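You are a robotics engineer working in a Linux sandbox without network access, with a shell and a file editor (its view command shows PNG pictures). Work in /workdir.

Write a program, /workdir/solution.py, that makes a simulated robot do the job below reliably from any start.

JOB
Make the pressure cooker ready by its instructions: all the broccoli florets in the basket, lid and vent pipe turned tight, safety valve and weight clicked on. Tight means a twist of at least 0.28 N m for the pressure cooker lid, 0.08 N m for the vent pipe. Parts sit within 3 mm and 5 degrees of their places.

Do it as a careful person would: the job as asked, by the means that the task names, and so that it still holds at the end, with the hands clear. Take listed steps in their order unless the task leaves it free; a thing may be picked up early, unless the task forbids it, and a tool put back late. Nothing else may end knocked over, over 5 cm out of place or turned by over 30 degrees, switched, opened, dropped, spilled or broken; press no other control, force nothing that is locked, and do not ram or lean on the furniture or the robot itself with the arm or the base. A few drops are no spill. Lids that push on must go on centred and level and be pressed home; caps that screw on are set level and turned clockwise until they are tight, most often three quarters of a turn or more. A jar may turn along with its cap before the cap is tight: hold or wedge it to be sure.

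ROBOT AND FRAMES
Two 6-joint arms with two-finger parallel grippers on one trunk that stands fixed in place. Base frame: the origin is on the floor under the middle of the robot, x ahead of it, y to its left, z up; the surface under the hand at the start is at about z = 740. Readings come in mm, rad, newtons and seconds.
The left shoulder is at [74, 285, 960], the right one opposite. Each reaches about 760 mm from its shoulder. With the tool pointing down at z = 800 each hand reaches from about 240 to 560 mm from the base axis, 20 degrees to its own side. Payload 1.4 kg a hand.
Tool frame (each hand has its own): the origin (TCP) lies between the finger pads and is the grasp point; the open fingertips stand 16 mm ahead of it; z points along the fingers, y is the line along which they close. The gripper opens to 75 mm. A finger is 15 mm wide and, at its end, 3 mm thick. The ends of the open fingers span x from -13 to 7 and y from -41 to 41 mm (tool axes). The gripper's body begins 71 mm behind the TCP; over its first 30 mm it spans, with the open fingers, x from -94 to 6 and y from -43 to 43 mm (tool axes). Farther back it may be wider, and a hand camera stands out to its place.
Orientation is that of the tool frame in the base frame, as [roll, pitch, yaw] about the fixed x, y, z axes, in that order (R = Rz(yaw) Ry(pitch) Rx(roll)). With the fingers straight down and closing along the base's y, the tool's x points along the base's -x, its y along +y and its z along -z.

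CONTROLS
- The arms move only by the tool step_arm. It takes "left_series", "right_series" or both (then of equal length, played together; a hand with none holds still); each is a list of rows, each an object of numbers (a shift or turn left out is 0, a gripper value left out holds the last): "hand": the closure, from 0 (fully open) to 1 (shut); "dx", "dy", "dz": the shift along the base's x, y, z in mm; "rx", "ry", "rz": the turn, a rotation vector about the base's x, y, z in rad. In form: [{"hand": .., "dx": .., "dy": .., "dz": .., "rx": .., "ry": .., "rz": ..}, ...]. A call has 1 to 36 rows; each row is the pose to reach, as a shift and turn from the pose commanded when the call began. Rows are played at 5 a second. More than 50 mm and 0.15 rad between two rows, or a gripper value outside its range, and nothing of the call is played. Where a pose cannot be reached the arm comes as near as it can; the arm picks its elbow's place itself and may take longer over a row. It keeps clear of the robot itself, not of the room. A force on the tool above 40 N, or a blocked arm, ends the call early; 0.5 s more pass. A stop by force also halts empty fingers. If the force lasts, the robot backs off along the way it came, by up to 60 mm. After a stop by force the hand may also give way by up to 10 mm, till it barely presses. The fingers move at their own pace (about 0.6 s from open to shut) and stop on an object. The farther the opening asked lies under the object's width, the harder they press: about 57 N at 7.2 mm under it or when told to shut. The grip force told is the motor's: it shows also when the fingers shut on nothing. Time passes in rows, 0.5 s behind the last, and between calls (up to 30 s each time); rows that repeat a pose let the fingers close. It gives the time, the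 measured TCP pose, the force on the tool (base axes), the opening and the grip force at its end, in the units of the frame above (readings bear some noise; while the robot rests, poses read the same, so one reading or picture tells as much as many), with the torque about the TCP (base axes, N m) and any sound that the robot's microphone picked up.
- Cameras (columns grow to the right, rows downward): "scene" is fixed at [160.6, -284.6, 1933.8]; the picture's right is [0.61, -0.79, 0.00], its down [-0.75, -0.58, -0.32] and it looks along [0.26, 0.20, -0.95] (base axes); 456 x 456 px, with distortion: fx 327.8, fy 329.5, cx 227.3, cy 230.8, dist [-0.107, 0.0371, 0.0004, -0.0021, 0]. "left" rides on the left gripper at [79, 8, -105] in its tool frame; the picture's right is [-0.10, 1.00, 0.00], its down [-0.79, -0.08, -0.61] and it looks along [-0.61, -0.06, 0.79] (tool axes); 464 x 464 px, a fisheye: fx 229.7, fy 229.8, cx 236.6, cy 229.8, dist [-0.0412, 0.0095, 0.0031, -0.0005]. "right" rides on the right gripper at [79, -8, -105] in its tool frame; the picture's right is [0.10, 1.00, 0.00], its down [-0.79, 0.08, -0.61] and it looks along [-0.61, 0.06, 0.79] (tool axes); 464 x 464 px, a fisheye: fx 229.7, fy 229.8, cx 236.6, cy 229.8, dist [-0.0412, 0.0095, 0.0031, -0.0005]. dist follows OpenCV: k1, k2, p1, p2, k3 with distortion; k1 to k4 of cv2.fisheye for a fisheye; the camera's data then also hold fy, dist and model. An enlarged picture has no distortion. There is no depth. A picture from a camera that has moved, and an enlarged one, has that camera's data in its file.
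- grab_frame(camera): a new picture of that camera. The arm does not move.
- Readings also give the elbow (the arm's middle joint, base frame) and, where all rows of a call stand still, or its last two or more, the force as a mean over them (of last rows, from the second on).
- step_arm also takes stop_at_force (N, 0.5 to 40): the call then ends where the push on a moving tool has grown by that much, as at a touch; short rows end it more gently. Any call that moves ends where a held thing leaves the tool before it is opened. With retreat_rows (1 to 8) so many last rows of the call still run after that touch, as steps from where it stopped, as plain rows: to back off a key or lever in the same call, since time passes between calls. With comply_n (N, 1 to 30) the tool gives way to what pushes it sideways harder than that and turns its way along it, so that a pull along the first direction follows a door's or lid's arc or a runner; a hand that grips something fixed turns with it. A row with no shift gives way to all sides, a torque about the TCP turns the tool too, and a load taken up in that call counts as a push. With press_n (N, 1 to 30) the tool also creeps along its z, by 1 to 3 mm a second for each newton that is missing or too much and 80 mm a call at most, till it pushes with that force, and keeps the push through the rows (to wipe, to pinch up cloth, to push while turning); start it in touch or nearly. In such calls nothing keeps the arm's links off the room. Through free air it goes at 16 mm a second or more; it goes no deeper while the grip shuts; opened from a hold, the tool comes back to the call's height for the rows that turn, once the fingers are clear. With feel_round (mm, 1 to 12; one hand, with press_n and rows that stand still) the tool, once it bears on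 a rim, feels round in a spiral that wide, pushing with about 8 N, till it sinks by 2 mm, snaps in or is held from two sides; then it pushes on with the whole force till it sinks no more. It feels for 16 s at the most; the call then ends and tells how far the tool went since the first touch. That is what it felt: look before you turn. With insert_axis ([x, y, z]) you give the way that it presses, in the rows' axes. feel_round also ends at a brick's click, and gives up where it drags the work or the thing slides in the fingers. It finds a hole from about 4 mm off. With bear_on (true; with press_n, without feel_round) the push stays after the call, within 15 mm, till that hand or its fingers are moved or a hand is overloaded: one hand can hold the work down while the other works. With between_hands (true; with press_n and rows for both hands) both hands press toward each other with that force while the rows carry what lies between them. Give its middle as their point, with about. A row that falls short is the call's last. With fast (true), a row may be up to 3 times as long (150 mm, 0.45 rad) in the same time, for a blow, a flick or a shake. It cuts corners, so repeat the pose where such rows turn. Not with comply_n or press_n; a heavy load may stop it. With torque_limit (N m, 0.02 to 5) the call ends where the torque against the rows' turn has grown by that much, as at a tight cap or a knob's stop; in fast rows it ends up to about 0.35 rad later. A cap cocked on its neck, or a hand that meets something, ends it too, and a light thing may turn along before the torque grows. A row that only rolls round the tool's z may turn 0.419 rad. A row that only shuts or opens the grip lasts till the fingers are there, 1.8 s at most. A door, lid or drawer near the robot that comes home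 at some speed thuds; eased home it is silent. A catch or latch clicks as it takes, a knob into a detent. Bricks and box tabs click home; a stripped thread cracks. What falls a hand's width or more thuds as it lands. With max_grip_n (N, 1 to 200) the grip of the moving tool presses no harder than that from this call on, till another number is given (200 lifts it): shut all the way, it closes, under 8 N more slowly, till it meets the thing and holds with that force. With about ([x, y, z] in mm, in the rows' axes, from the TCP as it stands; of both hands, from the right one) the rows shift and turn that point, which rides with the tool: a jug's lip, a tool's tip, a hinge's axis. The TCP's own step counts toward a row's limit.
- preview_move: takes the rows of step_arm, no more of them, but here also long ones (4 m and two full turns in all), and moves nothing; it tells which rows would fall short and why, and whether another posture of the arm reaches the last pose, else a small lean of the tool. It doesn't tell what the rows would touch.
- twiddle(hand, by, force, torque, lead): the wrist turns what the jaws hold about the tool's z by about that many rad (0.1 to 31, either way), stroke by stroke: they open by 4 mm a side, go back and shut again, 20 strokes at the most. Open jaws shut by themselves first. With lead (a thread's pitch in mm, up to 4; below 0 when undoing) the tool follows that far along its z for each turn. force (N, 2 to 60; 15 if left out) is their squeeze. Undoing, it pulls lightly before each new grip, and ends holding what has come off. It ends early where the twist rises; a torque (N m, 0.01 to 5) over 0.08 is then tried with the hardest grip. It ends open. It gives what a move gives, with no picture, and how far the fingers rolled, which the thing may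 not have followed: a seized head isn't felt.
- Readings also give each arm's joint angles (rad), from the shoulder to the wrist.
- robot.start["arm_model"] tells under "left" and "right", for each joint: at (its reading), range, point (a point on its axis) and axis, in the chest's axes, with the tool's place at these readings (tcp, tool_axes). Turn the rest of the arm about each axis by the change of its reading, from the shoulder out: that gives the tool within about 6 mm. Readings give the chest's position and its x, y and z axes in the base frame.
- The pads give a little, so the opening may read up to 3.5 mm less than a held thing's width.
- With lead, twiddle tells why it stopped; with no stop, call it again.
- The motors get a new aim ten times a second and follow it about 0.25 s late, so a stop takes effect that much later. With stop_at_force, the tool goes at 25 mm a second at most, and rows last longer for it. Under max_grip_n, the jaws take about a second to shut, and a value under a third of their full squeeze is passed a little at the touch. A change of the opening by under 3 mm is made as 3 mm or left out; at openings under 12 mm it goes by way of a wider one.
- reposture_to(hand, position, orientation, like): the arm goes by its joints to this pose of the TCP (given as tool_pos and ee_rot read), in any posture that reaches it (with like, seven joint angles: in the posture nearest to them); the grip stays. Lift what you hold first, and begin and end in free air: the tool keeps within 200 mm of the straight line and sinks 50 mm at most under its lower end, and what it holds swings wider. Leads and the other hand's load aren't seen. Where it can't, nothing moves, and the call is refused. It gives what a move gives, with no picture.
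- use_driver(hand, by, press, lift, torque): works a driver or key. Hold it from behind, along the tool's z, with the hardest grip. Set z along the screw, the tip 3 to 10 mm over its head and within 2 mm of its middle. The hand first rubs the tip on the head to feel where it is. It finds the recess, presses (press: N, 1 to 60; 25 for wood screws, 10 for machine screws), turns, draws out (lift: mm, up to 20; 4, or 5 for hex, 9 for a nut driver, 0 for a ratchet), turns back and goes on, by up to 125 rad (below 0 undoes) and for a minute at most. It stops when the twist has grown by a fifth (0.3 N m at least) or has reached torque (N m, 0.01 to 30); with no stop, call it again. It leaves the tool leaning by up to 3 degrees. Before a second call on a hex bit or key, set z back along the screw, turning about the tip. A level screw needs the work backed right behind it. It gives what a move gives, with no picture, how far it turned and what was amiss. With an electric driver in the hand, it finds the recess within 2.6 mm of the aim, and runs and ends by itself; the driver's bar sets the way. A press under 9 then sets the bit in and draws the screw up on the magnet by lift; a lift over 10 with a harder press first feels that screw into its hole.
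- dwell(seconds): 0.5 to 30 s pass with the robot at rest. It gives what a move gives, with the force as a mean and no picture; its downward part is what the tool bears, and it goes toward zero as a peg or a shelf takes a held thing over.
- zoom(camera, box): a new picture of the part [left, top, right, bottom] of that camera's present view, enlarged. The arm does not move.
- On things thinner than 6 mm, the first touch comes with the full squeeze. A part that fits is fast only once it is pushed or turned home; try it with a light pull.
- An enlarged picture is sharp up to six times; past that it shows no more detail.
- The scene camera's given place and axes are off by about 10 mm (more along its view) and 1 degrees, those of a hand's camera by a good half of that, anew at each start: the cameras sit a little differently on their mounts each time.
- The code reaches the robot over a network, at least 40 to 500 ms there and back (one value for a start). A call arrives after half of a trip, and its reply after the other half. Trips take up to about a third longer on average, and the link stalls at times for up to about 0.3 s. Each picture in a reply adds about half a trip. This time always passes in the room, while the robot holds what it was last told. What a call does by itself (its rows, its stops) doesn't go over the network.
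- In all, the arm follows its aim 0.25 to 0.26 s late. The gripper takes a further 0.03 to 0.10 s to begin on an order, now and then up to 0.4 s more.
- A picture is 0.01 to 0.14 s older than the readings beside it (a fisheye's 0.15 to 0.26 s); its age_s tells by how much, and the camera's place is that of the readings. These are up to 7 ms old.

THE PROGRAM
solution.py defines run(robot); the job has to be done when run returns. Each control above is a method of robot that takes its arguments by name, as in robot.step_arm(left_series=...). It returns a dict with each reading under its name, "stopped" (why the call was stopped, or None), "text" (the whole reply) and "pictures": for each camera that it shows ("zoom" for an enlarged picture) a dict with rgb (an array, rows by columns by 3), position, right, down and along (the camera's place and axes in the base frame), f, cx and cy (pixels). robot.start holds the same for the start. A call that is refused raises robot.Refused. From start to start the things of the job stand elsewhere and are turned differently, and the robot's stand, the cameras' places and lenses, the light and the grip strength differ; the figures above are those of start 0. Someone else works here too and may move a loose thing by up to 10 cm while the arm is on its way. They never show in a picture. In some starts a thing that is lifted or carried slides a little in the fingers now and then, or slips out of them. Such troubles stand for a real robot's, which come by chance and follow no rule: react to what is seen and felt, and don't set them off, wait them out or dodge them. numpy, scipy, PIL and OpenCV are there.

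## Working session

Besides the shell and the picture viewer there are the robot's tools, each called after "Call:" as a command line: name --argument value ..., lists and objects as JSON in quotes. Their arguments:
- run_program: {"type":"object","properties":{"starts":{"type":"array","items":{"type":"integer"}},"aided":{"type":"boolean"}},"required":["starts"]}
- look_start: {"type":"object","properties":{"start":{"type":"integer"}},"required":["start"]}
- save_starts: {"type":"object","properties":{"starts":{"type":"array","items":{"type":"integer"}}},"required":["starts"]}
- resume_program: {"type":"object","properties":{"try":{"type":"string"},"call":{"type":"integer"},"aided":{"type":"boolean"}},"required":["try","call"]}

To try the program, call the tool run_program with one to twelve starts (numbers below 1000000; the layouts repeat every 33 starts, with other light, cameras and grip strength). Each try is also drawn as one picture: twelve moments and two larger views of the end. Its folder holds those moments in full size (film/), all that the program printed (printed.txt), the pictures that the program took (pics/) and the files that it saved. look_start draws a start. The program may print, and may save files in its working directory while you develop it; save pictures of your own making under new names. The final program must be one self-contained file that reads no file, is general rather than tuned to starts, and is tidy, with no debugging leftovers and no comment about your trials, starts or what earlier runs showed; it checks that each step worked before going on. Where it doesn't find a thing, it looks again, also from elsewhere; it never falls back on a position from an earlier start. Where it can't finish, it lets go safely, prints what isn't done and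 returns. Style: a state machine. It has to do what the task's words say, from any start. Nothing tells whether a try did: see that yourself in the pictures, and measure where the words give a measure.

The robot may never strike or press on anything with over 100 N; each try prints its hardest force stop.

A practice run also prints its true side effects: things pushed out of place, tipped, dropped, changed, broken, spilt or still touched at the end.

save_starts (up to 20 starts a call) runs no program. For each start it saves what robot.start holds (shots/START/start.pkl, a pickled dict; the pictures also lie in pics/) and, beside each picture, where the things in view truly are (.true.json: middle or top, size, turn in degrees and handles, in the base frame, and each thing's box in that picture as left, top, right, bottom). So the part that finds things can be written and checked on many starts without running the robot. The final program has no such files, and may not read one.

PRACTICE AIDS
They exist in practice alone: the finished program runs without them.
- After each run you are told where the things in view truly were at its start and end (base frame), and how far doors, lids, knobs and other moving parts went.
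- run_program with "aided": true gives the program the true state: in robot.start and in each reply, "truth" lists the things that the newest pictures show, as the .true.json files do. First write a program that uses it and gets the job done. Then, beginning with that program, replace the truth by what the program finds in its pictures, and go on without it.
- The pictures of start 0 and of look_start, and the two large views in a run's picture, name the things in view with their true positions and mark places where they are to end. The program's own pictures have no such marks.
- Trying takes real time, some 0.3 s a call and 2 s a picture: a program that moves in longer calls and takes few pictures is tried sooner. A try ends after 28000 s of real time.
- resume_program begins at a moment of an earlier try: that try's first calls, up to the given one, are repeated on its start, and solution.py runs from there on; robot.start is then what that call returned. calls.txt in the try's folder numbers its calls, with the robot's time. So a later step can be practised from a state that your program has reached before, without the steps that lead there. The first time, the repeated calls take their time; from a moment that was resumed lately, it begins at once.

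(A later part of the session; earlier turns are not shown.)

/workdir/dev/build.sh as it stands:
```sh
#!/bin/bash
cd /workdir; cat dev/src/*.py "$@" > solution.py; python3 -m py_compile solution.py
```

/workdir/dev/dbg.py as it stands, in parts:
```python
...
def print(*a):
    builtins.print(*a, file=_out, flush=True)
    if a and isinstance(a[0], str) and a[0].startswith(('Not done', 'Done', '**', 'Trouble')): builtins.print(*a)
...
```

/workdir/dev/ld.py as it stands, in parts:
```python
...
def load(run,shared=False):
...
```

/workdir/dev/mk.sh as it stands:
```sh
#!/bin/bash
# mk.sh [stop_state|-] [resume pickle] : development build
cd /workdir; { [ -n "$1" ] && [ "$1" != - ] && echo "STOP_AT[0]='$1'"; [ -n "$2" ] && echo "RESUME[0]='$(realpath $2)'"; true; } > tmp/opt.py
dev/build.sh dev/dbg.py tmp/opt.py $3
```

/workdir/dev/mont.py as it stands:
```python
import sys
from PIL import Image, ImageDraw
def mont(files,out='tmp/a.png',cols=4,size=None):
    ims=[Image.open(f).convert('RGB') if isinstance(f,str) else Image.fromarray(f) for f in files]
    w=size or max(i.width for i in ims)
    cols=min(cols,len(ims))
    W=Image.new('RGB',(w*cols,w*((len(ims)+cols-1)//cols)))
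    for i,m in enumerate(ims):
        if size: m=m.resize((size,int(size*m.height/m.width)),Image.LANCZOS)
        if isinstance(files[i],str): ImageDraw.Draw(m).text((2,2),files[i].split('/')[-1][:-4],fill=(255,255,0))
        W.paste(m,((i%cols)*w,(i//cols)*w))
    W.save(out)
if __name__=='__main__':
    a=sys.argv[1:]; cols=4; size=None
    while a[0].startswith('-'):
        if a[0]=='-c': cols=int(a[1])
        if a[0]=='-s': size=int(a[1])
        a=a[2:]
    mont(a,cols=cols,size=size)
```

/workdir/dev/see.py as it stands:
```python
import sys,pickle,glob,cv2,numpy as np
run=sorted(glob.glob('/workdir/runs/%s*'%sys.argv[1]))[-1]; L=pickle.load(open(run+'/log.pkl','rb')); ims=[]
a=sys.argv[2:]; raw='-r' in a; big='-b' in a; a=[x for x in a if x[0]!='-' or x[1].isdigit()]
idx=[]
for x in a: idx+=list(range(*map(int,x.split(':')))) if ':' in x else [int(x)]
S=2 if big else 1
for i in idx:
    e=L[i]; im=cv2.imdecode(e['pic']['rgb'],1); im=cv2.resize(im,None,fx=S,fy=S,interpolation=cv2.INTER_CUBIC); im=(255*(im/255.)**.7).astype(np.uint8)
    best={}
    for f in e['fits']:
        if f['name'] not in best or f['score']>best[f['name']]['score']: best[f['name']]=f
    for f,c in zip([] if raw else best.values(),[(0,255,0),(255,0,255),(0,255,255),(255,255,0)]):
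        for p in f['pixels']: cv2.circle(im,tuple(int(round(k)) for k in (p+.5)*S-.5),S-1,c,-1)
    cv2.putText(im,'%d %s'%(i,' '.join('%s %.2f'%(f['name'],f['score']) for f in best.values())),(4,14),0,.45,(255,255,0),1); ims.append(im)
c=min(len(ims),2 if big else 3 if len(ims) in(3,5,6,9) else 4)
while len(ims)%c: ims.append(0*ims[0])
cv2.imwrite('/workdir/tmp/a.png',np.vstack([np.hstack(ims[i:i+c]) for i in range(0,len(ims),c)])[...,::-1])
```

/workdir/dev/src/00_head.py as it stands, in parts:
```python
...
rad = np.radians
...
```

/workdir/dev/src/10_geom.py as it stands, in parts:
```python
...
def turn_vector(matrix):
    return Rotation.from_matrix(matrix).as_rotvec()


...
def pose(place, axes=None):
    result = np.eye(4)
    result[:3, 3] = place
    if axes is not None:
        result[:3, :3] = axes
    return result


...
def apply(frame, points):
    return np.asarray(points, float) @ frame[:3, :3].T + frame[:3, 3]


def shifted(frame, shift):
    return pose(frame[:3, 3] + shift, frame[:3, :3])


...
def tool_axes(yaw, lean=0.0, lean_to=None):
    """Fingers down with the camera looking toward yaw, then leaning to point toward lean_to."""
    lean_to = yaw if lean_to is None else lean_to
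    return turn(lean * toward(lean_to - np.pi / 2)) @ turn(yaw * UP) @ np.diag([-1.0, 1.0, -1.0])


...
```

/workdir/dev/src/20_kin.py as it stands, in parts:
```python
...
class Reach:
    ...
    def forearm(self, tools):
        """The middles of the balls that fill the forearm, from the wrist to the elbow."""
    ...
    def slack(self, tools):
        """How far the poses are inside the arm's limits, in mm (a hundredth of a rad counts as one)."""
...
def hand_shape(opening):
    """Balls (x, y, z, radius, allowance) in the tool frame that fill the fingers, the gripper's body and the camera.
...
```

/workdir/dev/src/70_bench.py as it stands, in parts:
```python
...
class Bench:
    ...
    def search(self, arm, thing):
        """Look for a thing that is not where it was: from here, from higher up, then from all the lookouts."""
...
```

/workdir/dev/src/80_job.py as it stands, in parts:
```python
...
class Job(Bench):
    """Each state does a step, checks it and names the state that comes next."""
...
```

View /workdir/tmp/a.png

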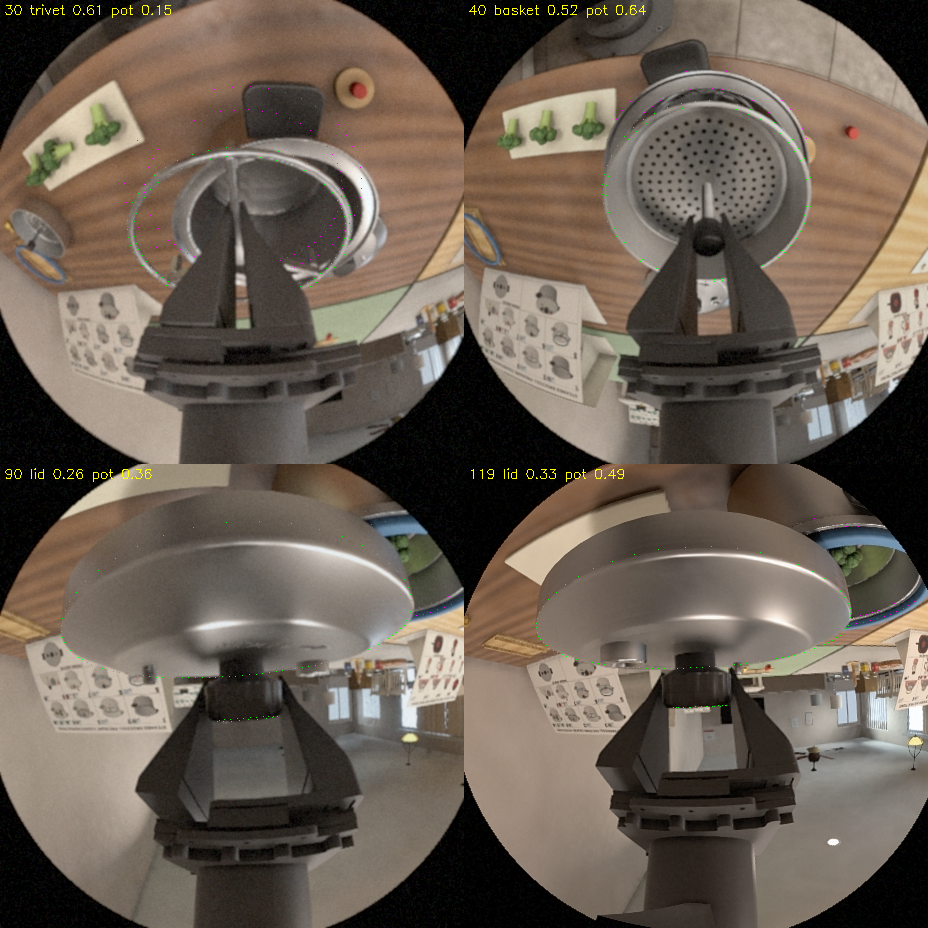

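```bash
cd /workdir && cat dev/ld.py; python3 - <<'E'
import pickle,numpy as np
np.set_printoptions(precision=1,suppress=True,linewidth=200)
for run,rng in (('021_start11',range(20,36)),('022_start11',list(range(20,33))+list(range(55,70))),('022_start2',range(20,27))):
    L=pickle.load(open(f'/workdir/runs/{run}/log.pkl','rb')); print(run)
    for i in rng:
        e=L[i]; t=[t for t in e['truth'] or [] if t['name'].endswith(' lid')]
        if e['tag'] not in('x','draw_lid'): break
        print(i,e['call'],'tool',e['tool'][:3,3],'lean %.0f'%np.degrees(np.arccos(-e['tool'][2,2])),'q6 %.0f'%np.degrees(e['q'][6]),'open',e['opening'],t and t[0]['centre'],[(f['frame'][:3,3],round(f['score'],2)) for f in e['fits']][:1])
E
```

```text
import sys, pickle, glob; sys.path.insert(0,'/workdir'); sys.path.insert(0,'/workdir/dev')
import numpy as np, cv2
np.set_printoptions(precision=2, suppress=True, linewidth=200)
for f in sorted(glob.glob('/workdir/dev/src/*.py')): exec(compile(open(f).read(),f,'exec'))
from mont import mont
class FakeArm(Arm):
    reading=None; opening=None
    def __init__(self,side,mount,errors=None):
        self.side=side; self.reach=Reach([60,300 if side=='left' else -300,960]); self.mount=mount; self.errors=np.zeros(14) if errors is None else errors
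def load(run,shared=False):
    L=pickle.load(open('/workdir/runs/%s/log.pkl'%run,'rb')); arms={}
    for e in L:
        if 'pic' not in e: continue
        e['pic']['rgb']=cv2.imdecode(e['pic']['rgb'],1); e['run']=run
        a=arms.setdefault(e['side'],FakeArm(e['side'],e['mount'])) if shared else FakeArm(e['side'],e['mount'],e.get('errors'))
        a.reading=e['tool']; a.opening=e['opening']; e['arm']=a
        e['v']=View(e['pic'],a)
    return L
def truths(L):
    T={}
    for e in L:
        for t in e['truth'] or []: T[(t['name'].split()[-1] if 'board' not in t['name'] else t['name'].split()[1],tuple(t['centre']))]=t
    return T
def dots(im,v,X,col=(0,255,0),S=1):
    for u in v.project(X):
        if np.all(np.abs(u)<5000):
            u=np.round((u+.5)*S-.5).astype(int)
            if 0<=u[0]<im.shape[1] and 0<=u[1]<im.shape[0]: im[u[1],u[0]]=col
def bright(rgb,S=1):
    im=cv2.resize(rgb,None,fx=S,fy=S,interpolation=cv2.INTER_CUBIC) if S!=1 else rgb
    return (255*(im/255.)**.7).astype(np.uint8)
021_start11
20 35 tool [712.7 453.6 801.1] lean 67 q6 93 open 36.0 [790.0, 476.0, 769.0] [(array([810.3, 479.2, 741.2]), np.float64(0.57))]
21 38 tool [724.8 465.5 795.6] lean 70 q6 93 open 36.0 [790.0, 476.0, 769.0] [(array([809.7, 480.1, 739.9]), np.float64(0.57))]
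22 42 tool [759.4 475.6 784.4] lean 71 q6 92 open 36.0 [790.0, 476.0, 769.0] [(array([809.1, 478.1, 744.4]), np.float64(0.48))]
23 47 tool [782.  481.2 784.3] lean 72 q6 93 open 24.0 [805.0, 478.0, 769.0] []
24 49 tool [781.7 481.1 784.6] lean 72 q6 92 open 23.2 [804.0, 478.0, 769.0] []
25 51 tool [772.2 479.6 782.5] lean 72 q6 92 open 22.8 [794.0, 475.0, 769.0] []
26 53 tool [762.5 477.1 780.5] lean 72 q6 92 open 22.4 [783.0, 474.0, 769.0] []
27 57 tool [736.2 468.7 846.6] lean 70 q6 92 open 38.4 [782.0, 474.0, 769.0] [(array([800. , 474.7, 739.5]), np.float64(0.65))]
28 58 tool [736.2 468.7 846.6] lean 70 q6 92 open 38.4 [782.0, 474.0, 769.0] []
29 61 tool [721.8 464.3 806.6] lean 61 q6 91 open 35.2 [782.0, 474.0, 769.0] [(array([799.8, 474.7, 738.6]), np.float64(0.62))]
30 65 tool [753.  473.8 788.3] lean 61 q6 92 open 35.2 [782.0, 474.0, 769.0] [(array([798.8, 474.1, 743.3]), np.float64(0.54))]
31 70 tool [776.8 479.1 788.4] lean 63 q6 92 open 26.0 [798.0, 477.0, 769.0] []
32 72 tool [776.4 479.5 789.1] lean 63 q6 92 open 25.2 [798.0, 477.0, 769.0] []
33 74 tool [766.  476.9 786.5] lean 63 q6 92 open 24.4 [786.0, 474.0, 769.0] []
34 76 tool [755.3 473.8 784.6] lean 63 q6 92 open 23.2 [774.0, 472.0, 769.0] []
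35 80 tool [731.8 468.4 860. ] lean 61 q6 92 open 38.4 [774.0, 472.0, 769.0] [(array([791.8, 471.4, 738.5]), np.float64(0.67))]
022_start11
20 35 tool [706.9 452.  795.4] lean 71 q6 93 open 36.0 [790.0, 476.0, 769.0] [(array([810.1, 478.3, 740.3]), np.float64(0.55))]
21 38 tool [725.6 464.9 787.7] lean 71 q6 -84 open 36.0 [790.0, 476.0, 769.0] [(array([812.3, 474.5, 741.5]), np.float64(0.6))]
22 42 tool [758.8 471.5 775.6] lean 71 q6 -85 open 36.0 [790.0, 476.0, 769.0] [(array([811. , 475.7, 742.8]), np.float64(0.59))]
23 51 tool [734.5 469.  832.4] lean 69 q6 -87 open 38.0 [800.0, 476.0, 769.0] [(array([806.5, 460.8, 724.7]), np.float64(0.18))]
24 52 tool [734.5 469.  832.4] lean 69 q6 -87 open 38.0 [800.0, 476.0, 769.0] [(array([820.4, 475.5, 738.8]), np.float64(0.67))]
25 54 tool [733.7 464.4 796. ] lean 71 q6 92 open 35.2 [800.0, 476.0, 769.0] [(array([818.4, 478. , 738.6]), np.float64(0.56))]
26 57 tool [766.5 475.1 784.6] lean 71 q6 92 open 35.2 [800.0, 476.0, 769.0] [(array([816.3, 477. , 744.7]), np.float64(0.45))]
27 66 tool [736.7 462.3 846.9] lean 69 q6 93 open 38.0 [803.0, 474.0, 769.0] [(array([820. , 474.8, 739.2]), np.float64(0.65))]
28 68 tool [734.4 464.1 798.3] lean 71 q6 92 open 35.2 [803.0, 474.0, 769.0] [(array([820.5, 475.8, 738.7]), np.float64(0.57))]
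29 72 tool [768.1 472.8 782. ] lean 71 q6 92 open 35.2 [803.0, 474.0, 769.0] [(array([819.2, 473.7, 742.9]), np.float64(0.41))]
30 81 tool [739.8 459.2 853.9] lean 71 q6 93 open 38.0 [803.0, 471.0, 769.0] [(array([819.5, 470.7, 738.7]), np.float64(0.65))]
31 83 tool [735.5 460.7 797.8] lean 71 q6 93 open 35.2 [803.0, 471.0, 769.0] [(array([820.3, 471.1, 738.2]), np.float64(0.55))]
32 87 tool [768.4 469.5 782.3] lean 71 q6 92 open 35.2 [803.0, 471.0, 769.0] [(array([818.6, 469.7, 743.5]), np.float64(0.44))]
55 203 tool [733.7 451.3 796.5] lean 71 q6 92 open 35.2 [802.0, 458.0, 769.0] [(array([813.6, 454.7, 738.3]), np.float64(0.56))]
56 206 tool [767.2 458.  786.1] lean 71 q6 92 open 35.2 [802.0, 458.0, 769.0] [(array([812.3, 453.7, 741. ]), np.float64(0.49))]
57 215 tool [731.9 449.1 846.9] lean 70 q6 92 open 38.0 [798.0, 456.0, 769.0] [(array([809.6, 451.4, 738.3]), np.float64(0.64))]
58 217 tool [731.3 447.1 797. ] lean 71 q6 92 open 35.2 [798.0, 456.0, 769.0] [(array([809.4, 449.2, 738.1]), np.float64(0.54))]
59 221 tool [762.2 453.2 782.8] lean 71 q6 92 open 35.2 [798.0, 456.0, 769.0] [(array([808.8, 450.4, 740.1]), np.float64(0.48))]
60 230 tool [729.6 446.5 847.2] lean 70 q6 92 open 38.0 [791.0, 453.0, 769.0] [(array([802.4, 448.6, 738.1]), np.float64(0.65))]
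61 232 tool [723.4 445.3 796.7] lean 71 q6 92 open 35.2 [791.0, 453.0, 769.0] [(array([801.9, 449.2, 738.6]), np.float64(0.55))]
62 235 tool [756.3 453.7 786.3] lean 72 q6 92 open 35.2 [791.0, 453.0, 769.0] [(array([802.2, 448.6, 739.2]), np.float64(0.51))]
63 244 tool [719.1 443.  847.7] lean 71 q6 92 open 38.0 [781.0, 449.0, 769.0] [(array([792.5, 444.4, 738.9]), np.float64(0.66))]
64 246 tool [716.1 442.4 802.3] lean 67 q6 91 open 35.2 [781.0, 449.0, 769.0] [(array([790.9, 444.9, 740.3]), np.float64(0.6))]
65 248 tool [746.9 448.1 790.9] lean 67 q6 91 open 35.2 [781.0, 449.0, 769.0] [(array([791.6, 442.2, 740.4]), np.float64(0.54))]
66 257 tool [654.9 441.4 858.9] lean 68 q6 90 open 37.6 [692.0, 449.0, 769.0] [(array([701.9, 443.4, 738.9]), np.float64(0.64))]
022_start2
20 35 tool [662.9 372.9 809.6] lean 70 q6 -90 open 35.9 [745.0, 379.0, 769.0] [(array([751.5, 379.8, 745.4]), np.float64(0.55))]
21 39 tool [702.5 372.5 800.5] lean 70 q6 -90 open 35.9 [745.0, 379.0, 769.0] [(array([753., 380., 743.]), np.float64(0.53))]
22 48 tool [660.1 368.  871.7] lean 71 q6 -90 open 37.8 [714.0, 377.0, 769.0] [(array([720.5, 377.3, 739.5]), np.float64(0.58))]
```

```bash
cd /workdir && python3 dev/see.py 022_start2 122 123 124 125 133 134
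```

```text
(no output)
```

View /workdir/tmp/a.png

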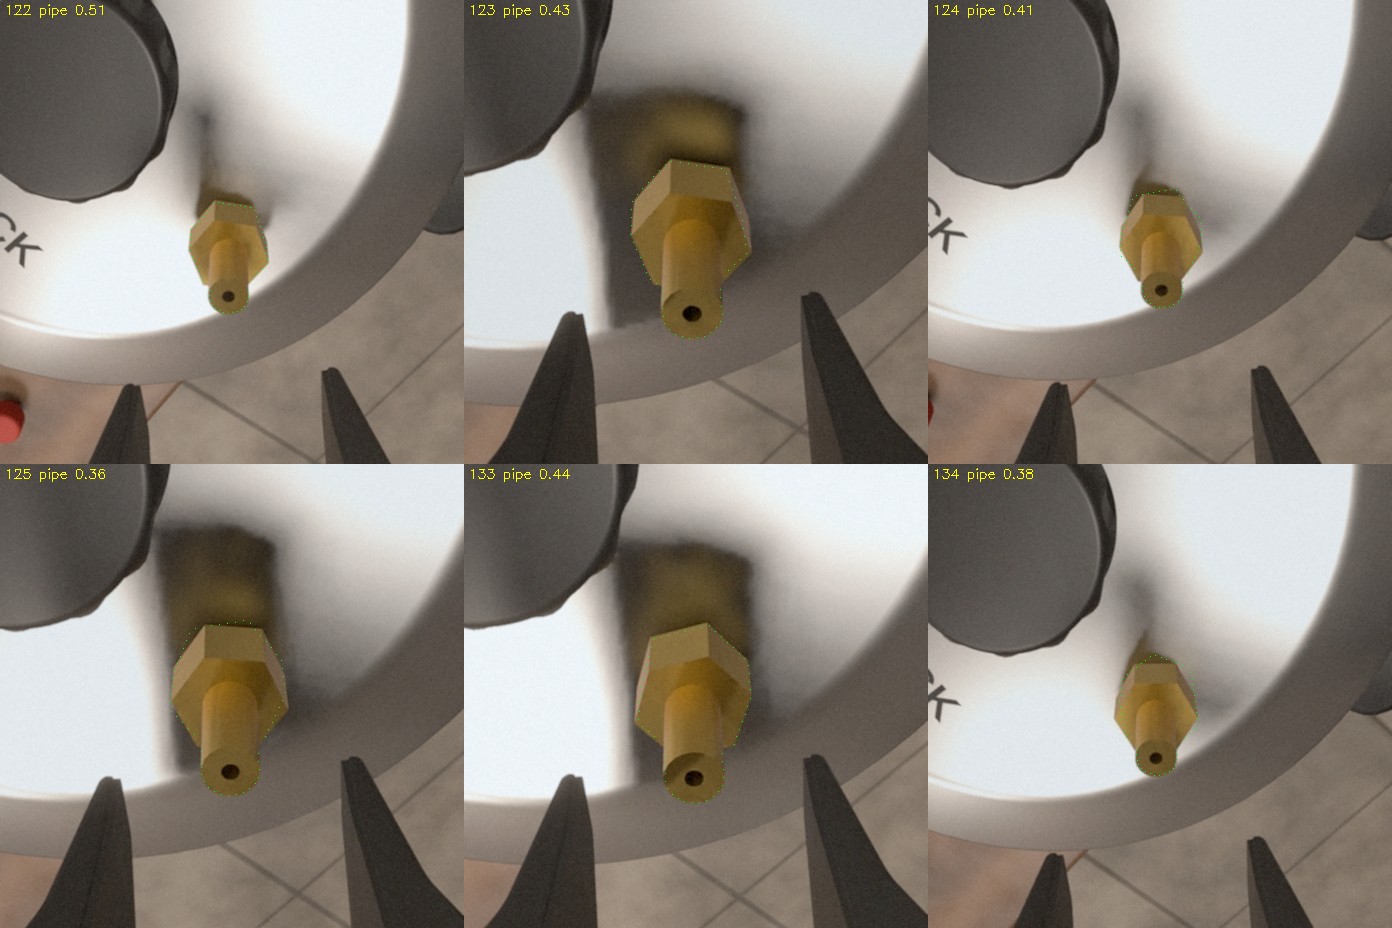

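```bash
cd /workdir && awk '/== put_lid/{f=1} f' runs/022_start11/debug.txt | grep -v '^   #' | cut -c1-160 | head -75
```

```text
== put_lid call 480 cpu 24
   plan lid: left cost 7.2 lean 52 roll 0 spot None
   shut 42.8 force 55.3 moved [-1.  -0.9 -1.5] F [-2.3  0.1  0.1]
Trouble: the pot is not where it was.
== recover call 495 cpu 25
   shut 42.8 force 55.0 moved [-0.1  0.  -0.1] F [-0.5  0.9 -4. ]
== put_lid call 507 cpu 25
   plan lid: left cost 4.9 lean 30 roll 5 spot None
   shut 42.4 force 55.1 moved [0.9 0.3 1.1] F [ 2.8 -0.9  1. ]
   !! stopped left stopped in row 9 (left hand): the held thing left the tool; the commanded pose is now the measured one
   ~~ ['heard: thud']
Trouble: the left arm was stopped: stopped in row 9 (left hand): the held thing left the tool; the commanded pose is now the measured one.
== recover call 520 cpu 25
   shut 0.0 force 42.1 moved [-0.3  0.2 -0.5] F [ 0.   1.4 -0.7]
== put_lid call 523 cpu 25
   plan lid: left cost 2.7 lean 17 roll 9 spot None
   shut 42.8 force 55.0 moved [-0.1  0.1  0. ] F [0.9 0.4 1.4]
   pot past lid [6.5 2.1 1.4]
   lid down at 109.47194543400144 [ 3.5 -0.3  5.1] None
   lid [  0.    0.  107.9] 0.16944641473817137 37.764003412864206
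== tighten_lid call 551 cpu 27
   shut 42.8 force 55.1 moved [-0.9 -1.2 -0.7] F [2.4 0.7 0.5]
   !! stopped left stopped in row 30 (left hand): the torque grew by the amount asked; the commanded pose is now the measured one
   twisted 101.20576332541437 225.0 101.20576332541437
   !! stopped left stopped in row 7 (left hand): the torque grew by the amount asked; the commanded pose is now the measured one
   again 102.68262741588981
   lid [  0.    0.  105.3] 1.037394602725356 -58.92080328245077
== put_pipe call 565 cpu 27
   plan vent pipe: right cost 16.7 lean 45 roll -83 spot (array([427.,  33., 748.]), '')
   shut 7.6 force 54.7 moved [ 0.1 -0.   0.1] F [-1.   0.6 -0.4]
   !! stopped right stopped in row 5 (right hand): the held thing left the tool; the commanded pose is now the measured one
Trouble: the right arm was stopped: stopped in row 5 (right hand): the held thing left the tool; the commanded pose is now the measured one.
== recover call 578 cpu 30
   shut 0.0 force 42.3 moved [-0.2 -0.1 -0.3] F [ 1.5  0.7 -1.2]
   lid [  0.    0.  105.1] 1.1870719262825655 -59.92165638807516
== put_pipe call 584 cpu 30
   plan vent pipe: right cost 16.8 lean 45 roll -89 spot (array([427.,  33., 748.]), '')
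   shut 7.6 force 54.8 moved [1.  0.2 0.4] F [-1.1 -0.2  1.5]
   plan vent pipe: left cost 0.9 lean 0 roll -4 spot None
   shut 7.6 force 54.8 moved [ 0.5 -0.6 -0.4] F [-2.1  1.   0.5]
   miss [-0.1  2.2 19.1] [ 1.4 -0.5] 0.58
   miss [-0.2  0.  15.9] [0.1 0.2] 0.56
   on lid [ 1.4 -0.5 -4.4] z 907.4 [460.4 253.9] F [1.5 0.2 0.1] T [ 10.  30. -20.] roll 78 open 7.6
   sits vent pipe [ 0.1 -0.1  4.2] 1.1246797566299924 0.57
   shut 17.2 force 54.3 moved [ 0.5 -0.1  0.3] F [ 0.7  0.2 -0.3]
   twisted 214.51751400327507 230.0 214.51751400327507
   ~~ ['left hand out of reach, approached as far as the arm can: row 3 (row 3: joint 6 at its end (1 is at the shoulder); short by 10.0 mm and 0.087 rad)']
   ~~ ['left hand out of reach, approached as far as the arm can: row 1 (row 1: joint 6 at its end (1 is at the shoulder); short by 3.0 mm and 0.017 rad)']
   ~~ ['left hand out of reach, approached as far as the arm can: row 2 (row 2: joint 6 at its end (1 is at the shoulder); short by 9.0 mm and 0.07 rad)']
   shut 7.2 force 54.8 moved [-0.9 -1.   0.2] F [-0.8 -0.5 -0.4]
   twisted 215.4400819217752 230.0 429.9575959250502
   shut 7.6 force 54.8 moved [ 1.  -0.7  0.6] F [ 2.4  0.5 -0.1]
   twisted 215.79024791552496 230.0 645.7478438405751
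   shut 7.6 force 54.7 moved [-0.2 -0.1 -0.4] F [ 2.2 -0.1  1.5]
   twisted 207.7908721227419 225.0 853.538715963317
   shut 16.0 force 54.8 moved [-0.1  0.2 -0.5] F [-2.8  0.   0. ]
   twisted 207.68122322078506 225.0 1061.219939184102
   ~~ ['left hand out of reach, approached as far as the arm can: row 4 (row 4: joint 6 at its end (1 is at the shoulder); short by 11.0 mm and 0.07 rad)']
   ~~ ['left hand out of reach, approached as far as the arm can: row 2 (row 2: joint 6 at its end (1 is at the shoulder); short by 9.0 mm and 0.07 rad)']
   ~~ ['left hand out of reach, approached as far as the arm can: row 1 (row 1: joint 6 at its end (1 is at the shoulder); short by 3.0 mm and 0.017 rad)']
   ~~ ['left hand out of reach, approached as far as the arm can: row 2 (row 2: joint 6 at its end (1 is at the shoulder); short by 12.0 mm and 0.052 rad)']
   ~~ ['left hand out of reach, approached as far as the arm can: row 2 (row 2: joint 6 at its end (1 is at the shoulder); short by 10.0 mm and 0.035 rad)']
   ~~ ['left hand out of reach, approached as far as the arm can: row 1 (row 1: joint 6 at its end (1 is at the shoulder); short by 4.0 mm and 0.017 rad)']
   shut 0.0 force 41.9 moved [-0.2 -0.1 -0.5] F [-0.4 -0.2  0.6]
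Trouble: the fingers missed the vent pipe.
== recover call 712 cpu 36
   lid [  0.    0.  105.3] 1.3038838878598522 -58.98587816631691
== put_pipe call 714 cpu 36
   sits vent pipe [ 0.9 -1.8  0.6] 0.8038943071010587 0.55
   shut 7.6 force 55.1 moved [0.5 0.2 1.5] F [-1.7  0.6  0. ]
   !! stopped left stopped in row 9 (left hand): the torque grew by the amount asked; the commanded pose is now the measured one
   twisted 47.4803479786837 225.0 1108.7002871627856
   !! stopped left stopped in row 5 (left hand): the torque grew by the amount asked; the commanded pose is now the measured one
   again 48.85576540597243
   lid [  0.    0.  105.5] 1.2206339638299433 -58.98481433316656
```

```bash
cd /workdir && python3 - <<'E'
exec(open('dev/ld.py').read())
L=load('022_start8'); e=L[64]
b=hand_shape(68.); c=apply(e['tool'],b[:,:3]); i=np.argmin(c[:,0]-b[:,3]); print(c[i],b[i])
print(e['arm'].reach.forearm(e['tool']))
print([t for t in L[0]['truth'] if 'floret' in t['name']][:1])
s=pickle.load(open('shots/0/start.pkl','rb')); print(s['arm_model']['left']['point'][0], s.keys())
E
cat > dev/e9.py <<'E'
def run(robot):
    job=Job(robot); arm=job.left
    out=[]
    for y in (-60,0,74,150,220):
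      for z in (780,830,900):
        for lean,yaw in ((40,0),(0,0),(-30,180-70),(25,-60)):
            start=arm.reading; last=None
            rows=[]
            first=pose([380,y,z],tool_axes(rad(yaw),rad(lean)))
            tools=[shifted(first,[-d,0,0]) for d in range(0,180,5)]
            for t in tools:
                ch=np.r_[t[:3,3]-start[:3,3],turn_vector(t[:3,:3]@start[:3,:3].T)]
                rows.append(dict(zip(("dx","dy","dz","rx","ry","rz"),map(float,ch))))
            try: txt=robot.preview_move(left_series=rows)['text']
            except robot.Refused as r: txt='refused %s'%r
            m=re.search(r"row (\d+)[^;\n]*body",txt)
            if m:
                t=tools[int(m.group(1))-1]; b=hand_shape(75.); c=apply(t,b[:,:3]); i=np.argmin(c[:,0]-b[:,3])
                print(y,z,lean,yaw,'x',t[0,3],'ball',c[i],b[i,3],'slack %.0f'%arm.slack(t),'fore',arm.reach.forearm(t)[0])
            elif not out: out.append(1); print(txt[:600])
E
dev/mk.sh - "" dev/e9.py
```

```text
[165.99  42.42 866.  ] [  88.    0. -116.   26.    0.]
[[ 237.29   67.74 1053.79]
 [ 213.52   98.87 1085.57]
 [ 189.76  130.   1117.36]
 [ 166.    161.13 1149.14]
 [ 142.23  192.27 1180.93]
 [ 118.47  223.4  1212.71]]
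[{'name': 'broccoli floret', 'centre': [330.0, 85.0, 768.0], 'size': [46.0, 50.0, 40.0], 'yaw': -90.0, 'tilt': 0, 'foot_top_z': [748.0, 788.0]}]
[60.0, 300.0, -40.9] dict_keys(['stopped', 'text', 't', 'left_tool_pos', 'left_ee_rot', 'left_wrist_force', 'left_wrist_torque', 'left_opening', 'left_gripper_force', 'left_joint angles', 'left_elbow', 'right_tool_pos', 'right_ee_rot', 'right_wrist_force', 'right_wrist_torque', 'right_opening', 'right_gripper_force', 'right_joint angles', 'right_elbow', 'chest position', 'chest axes', 'pictures', 'arm_model'])
```

Call:
run_program --starts '[8]' --aided true

```text
start 8: the program ran to its end; ended at 4 s after 60 calls; force stops 0; side effects: none; picture: runs/023_start8/film.png
truly, at the start (base frame, mm): pressure cooker pot middle [520.0, 10.0, 797.0], turned -90.0 degrees; steamer trivet middle [389.0, 207.0, 752.0], turned -74.0 degrees; steamer basket middle [431.0, -194.0, 777.0], turned -88.0 degrees; broccoli floret middle [330.0, 85.0, 768.0], turned -90.0 degrees; broccoli floret middle [329.0, 0.0, 769.0], turned 171.0 degrees; broccoli floret middle [330.0, -65.0, 768.0], turned -90.0 degrees; sealing ring middle [537.0, -376.0, 759.0], turned -93.0 degrees; pressure cooker lid middle [646.0, 339.0, 769.0], turned 67.0 degrees; safety valve middle [371.0, 356.0, 751.0], turned -68.0 degrees; vent pipe middle [395.0, -352.0, 748.0], turned -13.0 degrees; pressure weight middle [321.0, -392.0, 756.0], turned -96.0 degrees; cream prep board middle [335.0, 10.0, 744.0], turned -90.0 degrees; valve holder middle [371.0, 356.0, 744.0], turned -68.0 degrees; long drying board middle [537.0, -376.0, 747.0], turned -93.0 degrees
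truly, at the end (base frame, mm): pressure cooker pot middle [520.0, 10.0, 797.0], turned -90.0 degrees; steamer trivet middle [389.0, 207.0, 752.0], turned -74.0 degrees; steamer basket middle [431.0, -194.0, 777.0], turned -88.0 degrees; broccoli floret middle [330.0, 85.0, 768.0], turned -90.0 degrees; broccoli floret middle [329.0, 0.0, 769.0], turned 171.0 degrees; broccoli floret middle [330.0, -65.0, 768.0], turned -90.0 degrees; sealing ring middle [537.0, -376.0, 759.0], turned -93.0 degrees; pressure cooker lid middle [646.0, 339.0, 769.0], turned 67.0 degrees; safety valve middle [371.0, 356.0, 751.0], turned -68.0 degrees; vent pipe middle [395.0, -352.0, 748.0], turned -13.0 degrees; pressure weight middle [321.0, -392.0, 756.0], turned -96.0 degrees; cream prep board middle [335.0, 10.0, 744.0], turned -90.0 degrees; valve holder middle [371.0, 356.0, 744.0], turned -68.0 degrees; long drying board middle [537.0, -376.0, 747.0], turned -93.0 degrees
```

```bash
cd /workdir && cut -c1-600 runs/023_start8/debug.txt | head -50
```

```text
-60 780 40 0 x 315.0 ball [173.  -60.  812.3] 26.0 slack 74 fore [ 230.7  -36.6 1005.5]
every row is in reach
-60 780 25 -60 x 230.0 ball [165.6  51.5 847.9] 26.0 slack 92 fore [ 202.1   -6.2 1016.9]
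-60 830 40 0 x 315.0 ball [173.  -60.  862.3] 26.0 slack 74 fore [ 230.7  -36.6 1055.5]
-60 830 25 -60 x 215.0 ball [150.6  51.5 897.9] 26.0 slack 95 fore [ 188.2   -5.8 1066.9]
0 780 40 0 x 315.0 ball [173.   -0.  812.3] 26.0 slack 77 fore [ 227.2   25.2 1004.1]
0 780 25 -60 x 230.0 ball [165.6 111.5 847.9] 26.0 slack 67 fore [ 199.9   52.8 1016.8]
0 830 40 0 x 315.0 ball [173.   -0.  862.3] 26.0 slack 77 fore [ 227.2   25.2 1054.1]
0 830 25 -60 x 215.0 ball [150.6 111.5 897.9] 26.0 slack 71 fore [ 186.    53.4 1066.8]
74 780 40 0 x 315.0 ball [173.   74.  812.3] 26.0 slack 53 fore [ 220.9  100.8 1001.8]
74 780 25 -60 x 230.0 ball [165.6 185.5 847.9] 26.0 slack 41 fore [ 196.2  124.1 1016.9]
74 830 40 0 x 315.0 ball [173.   74.  862.3] 26.0 slack 59 fore [ 220.9  100.8 1051.8]
74 830 25 -60 x 215.0 ball [150.6 185.5 897.9] 26.0 slack 45 fore [ 182.4  125.1 1066.8]
150 780 40 0 x 315.0 ball [173.  150.  812.3] 26.0 slack 28 fore [211.5 175.5 998.4]
150 780 25 -60 x 230.0 ball [165.6 261.5 847.9] 26.0 slack 20 fore [ 192.3  194.  1017.6]
150 830 40 0 x 315.0 ball [173.  150.  862.3] 26.0 slack 35 fore [ 211.5  175.5 1048.4]
150 830 25 -60 x 215.0 ball [150.6 261.5 897.9] 26.0 slack 26 fore [ 177.9  195.4 1067.4]
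220 780 40 0 x 315.0 ball [173.  220.  812.3] 26.0 slack 11 fore [201.3 238.1 995. ]
220 780 -30 110 x 250.0 ball [192.6 377.8 890.9] 40.0 slack 7 fore [203.3 333.7 975.3]
220 780 25 -60 x 230.0 ball [165.6 331.5 847.9] 26.0 slack 9 fore [ 192.   253.7 1019.5]
220 830 40 0 x 315.0 ball [173.  220.  862.3] 26.0 slack 19 fore [ 201.3  238.1 1045. ]
220 830 -30 110 x 255.0 ball [197.6 377.8 940.9] 40.0 slack 14 fore [ 208.   333.6 1025.3]
220 830 25 -60 x 215.0 ball [150.6 331.5 897.9] 26.0 slack -5 fore [ 176.7  254.7 1069.3]
220 900 40 0 x 230.0 ball [ 88.  220.  932.3] 26.0 slack -44 fore [ 126.4  245.5 1118.4]
```

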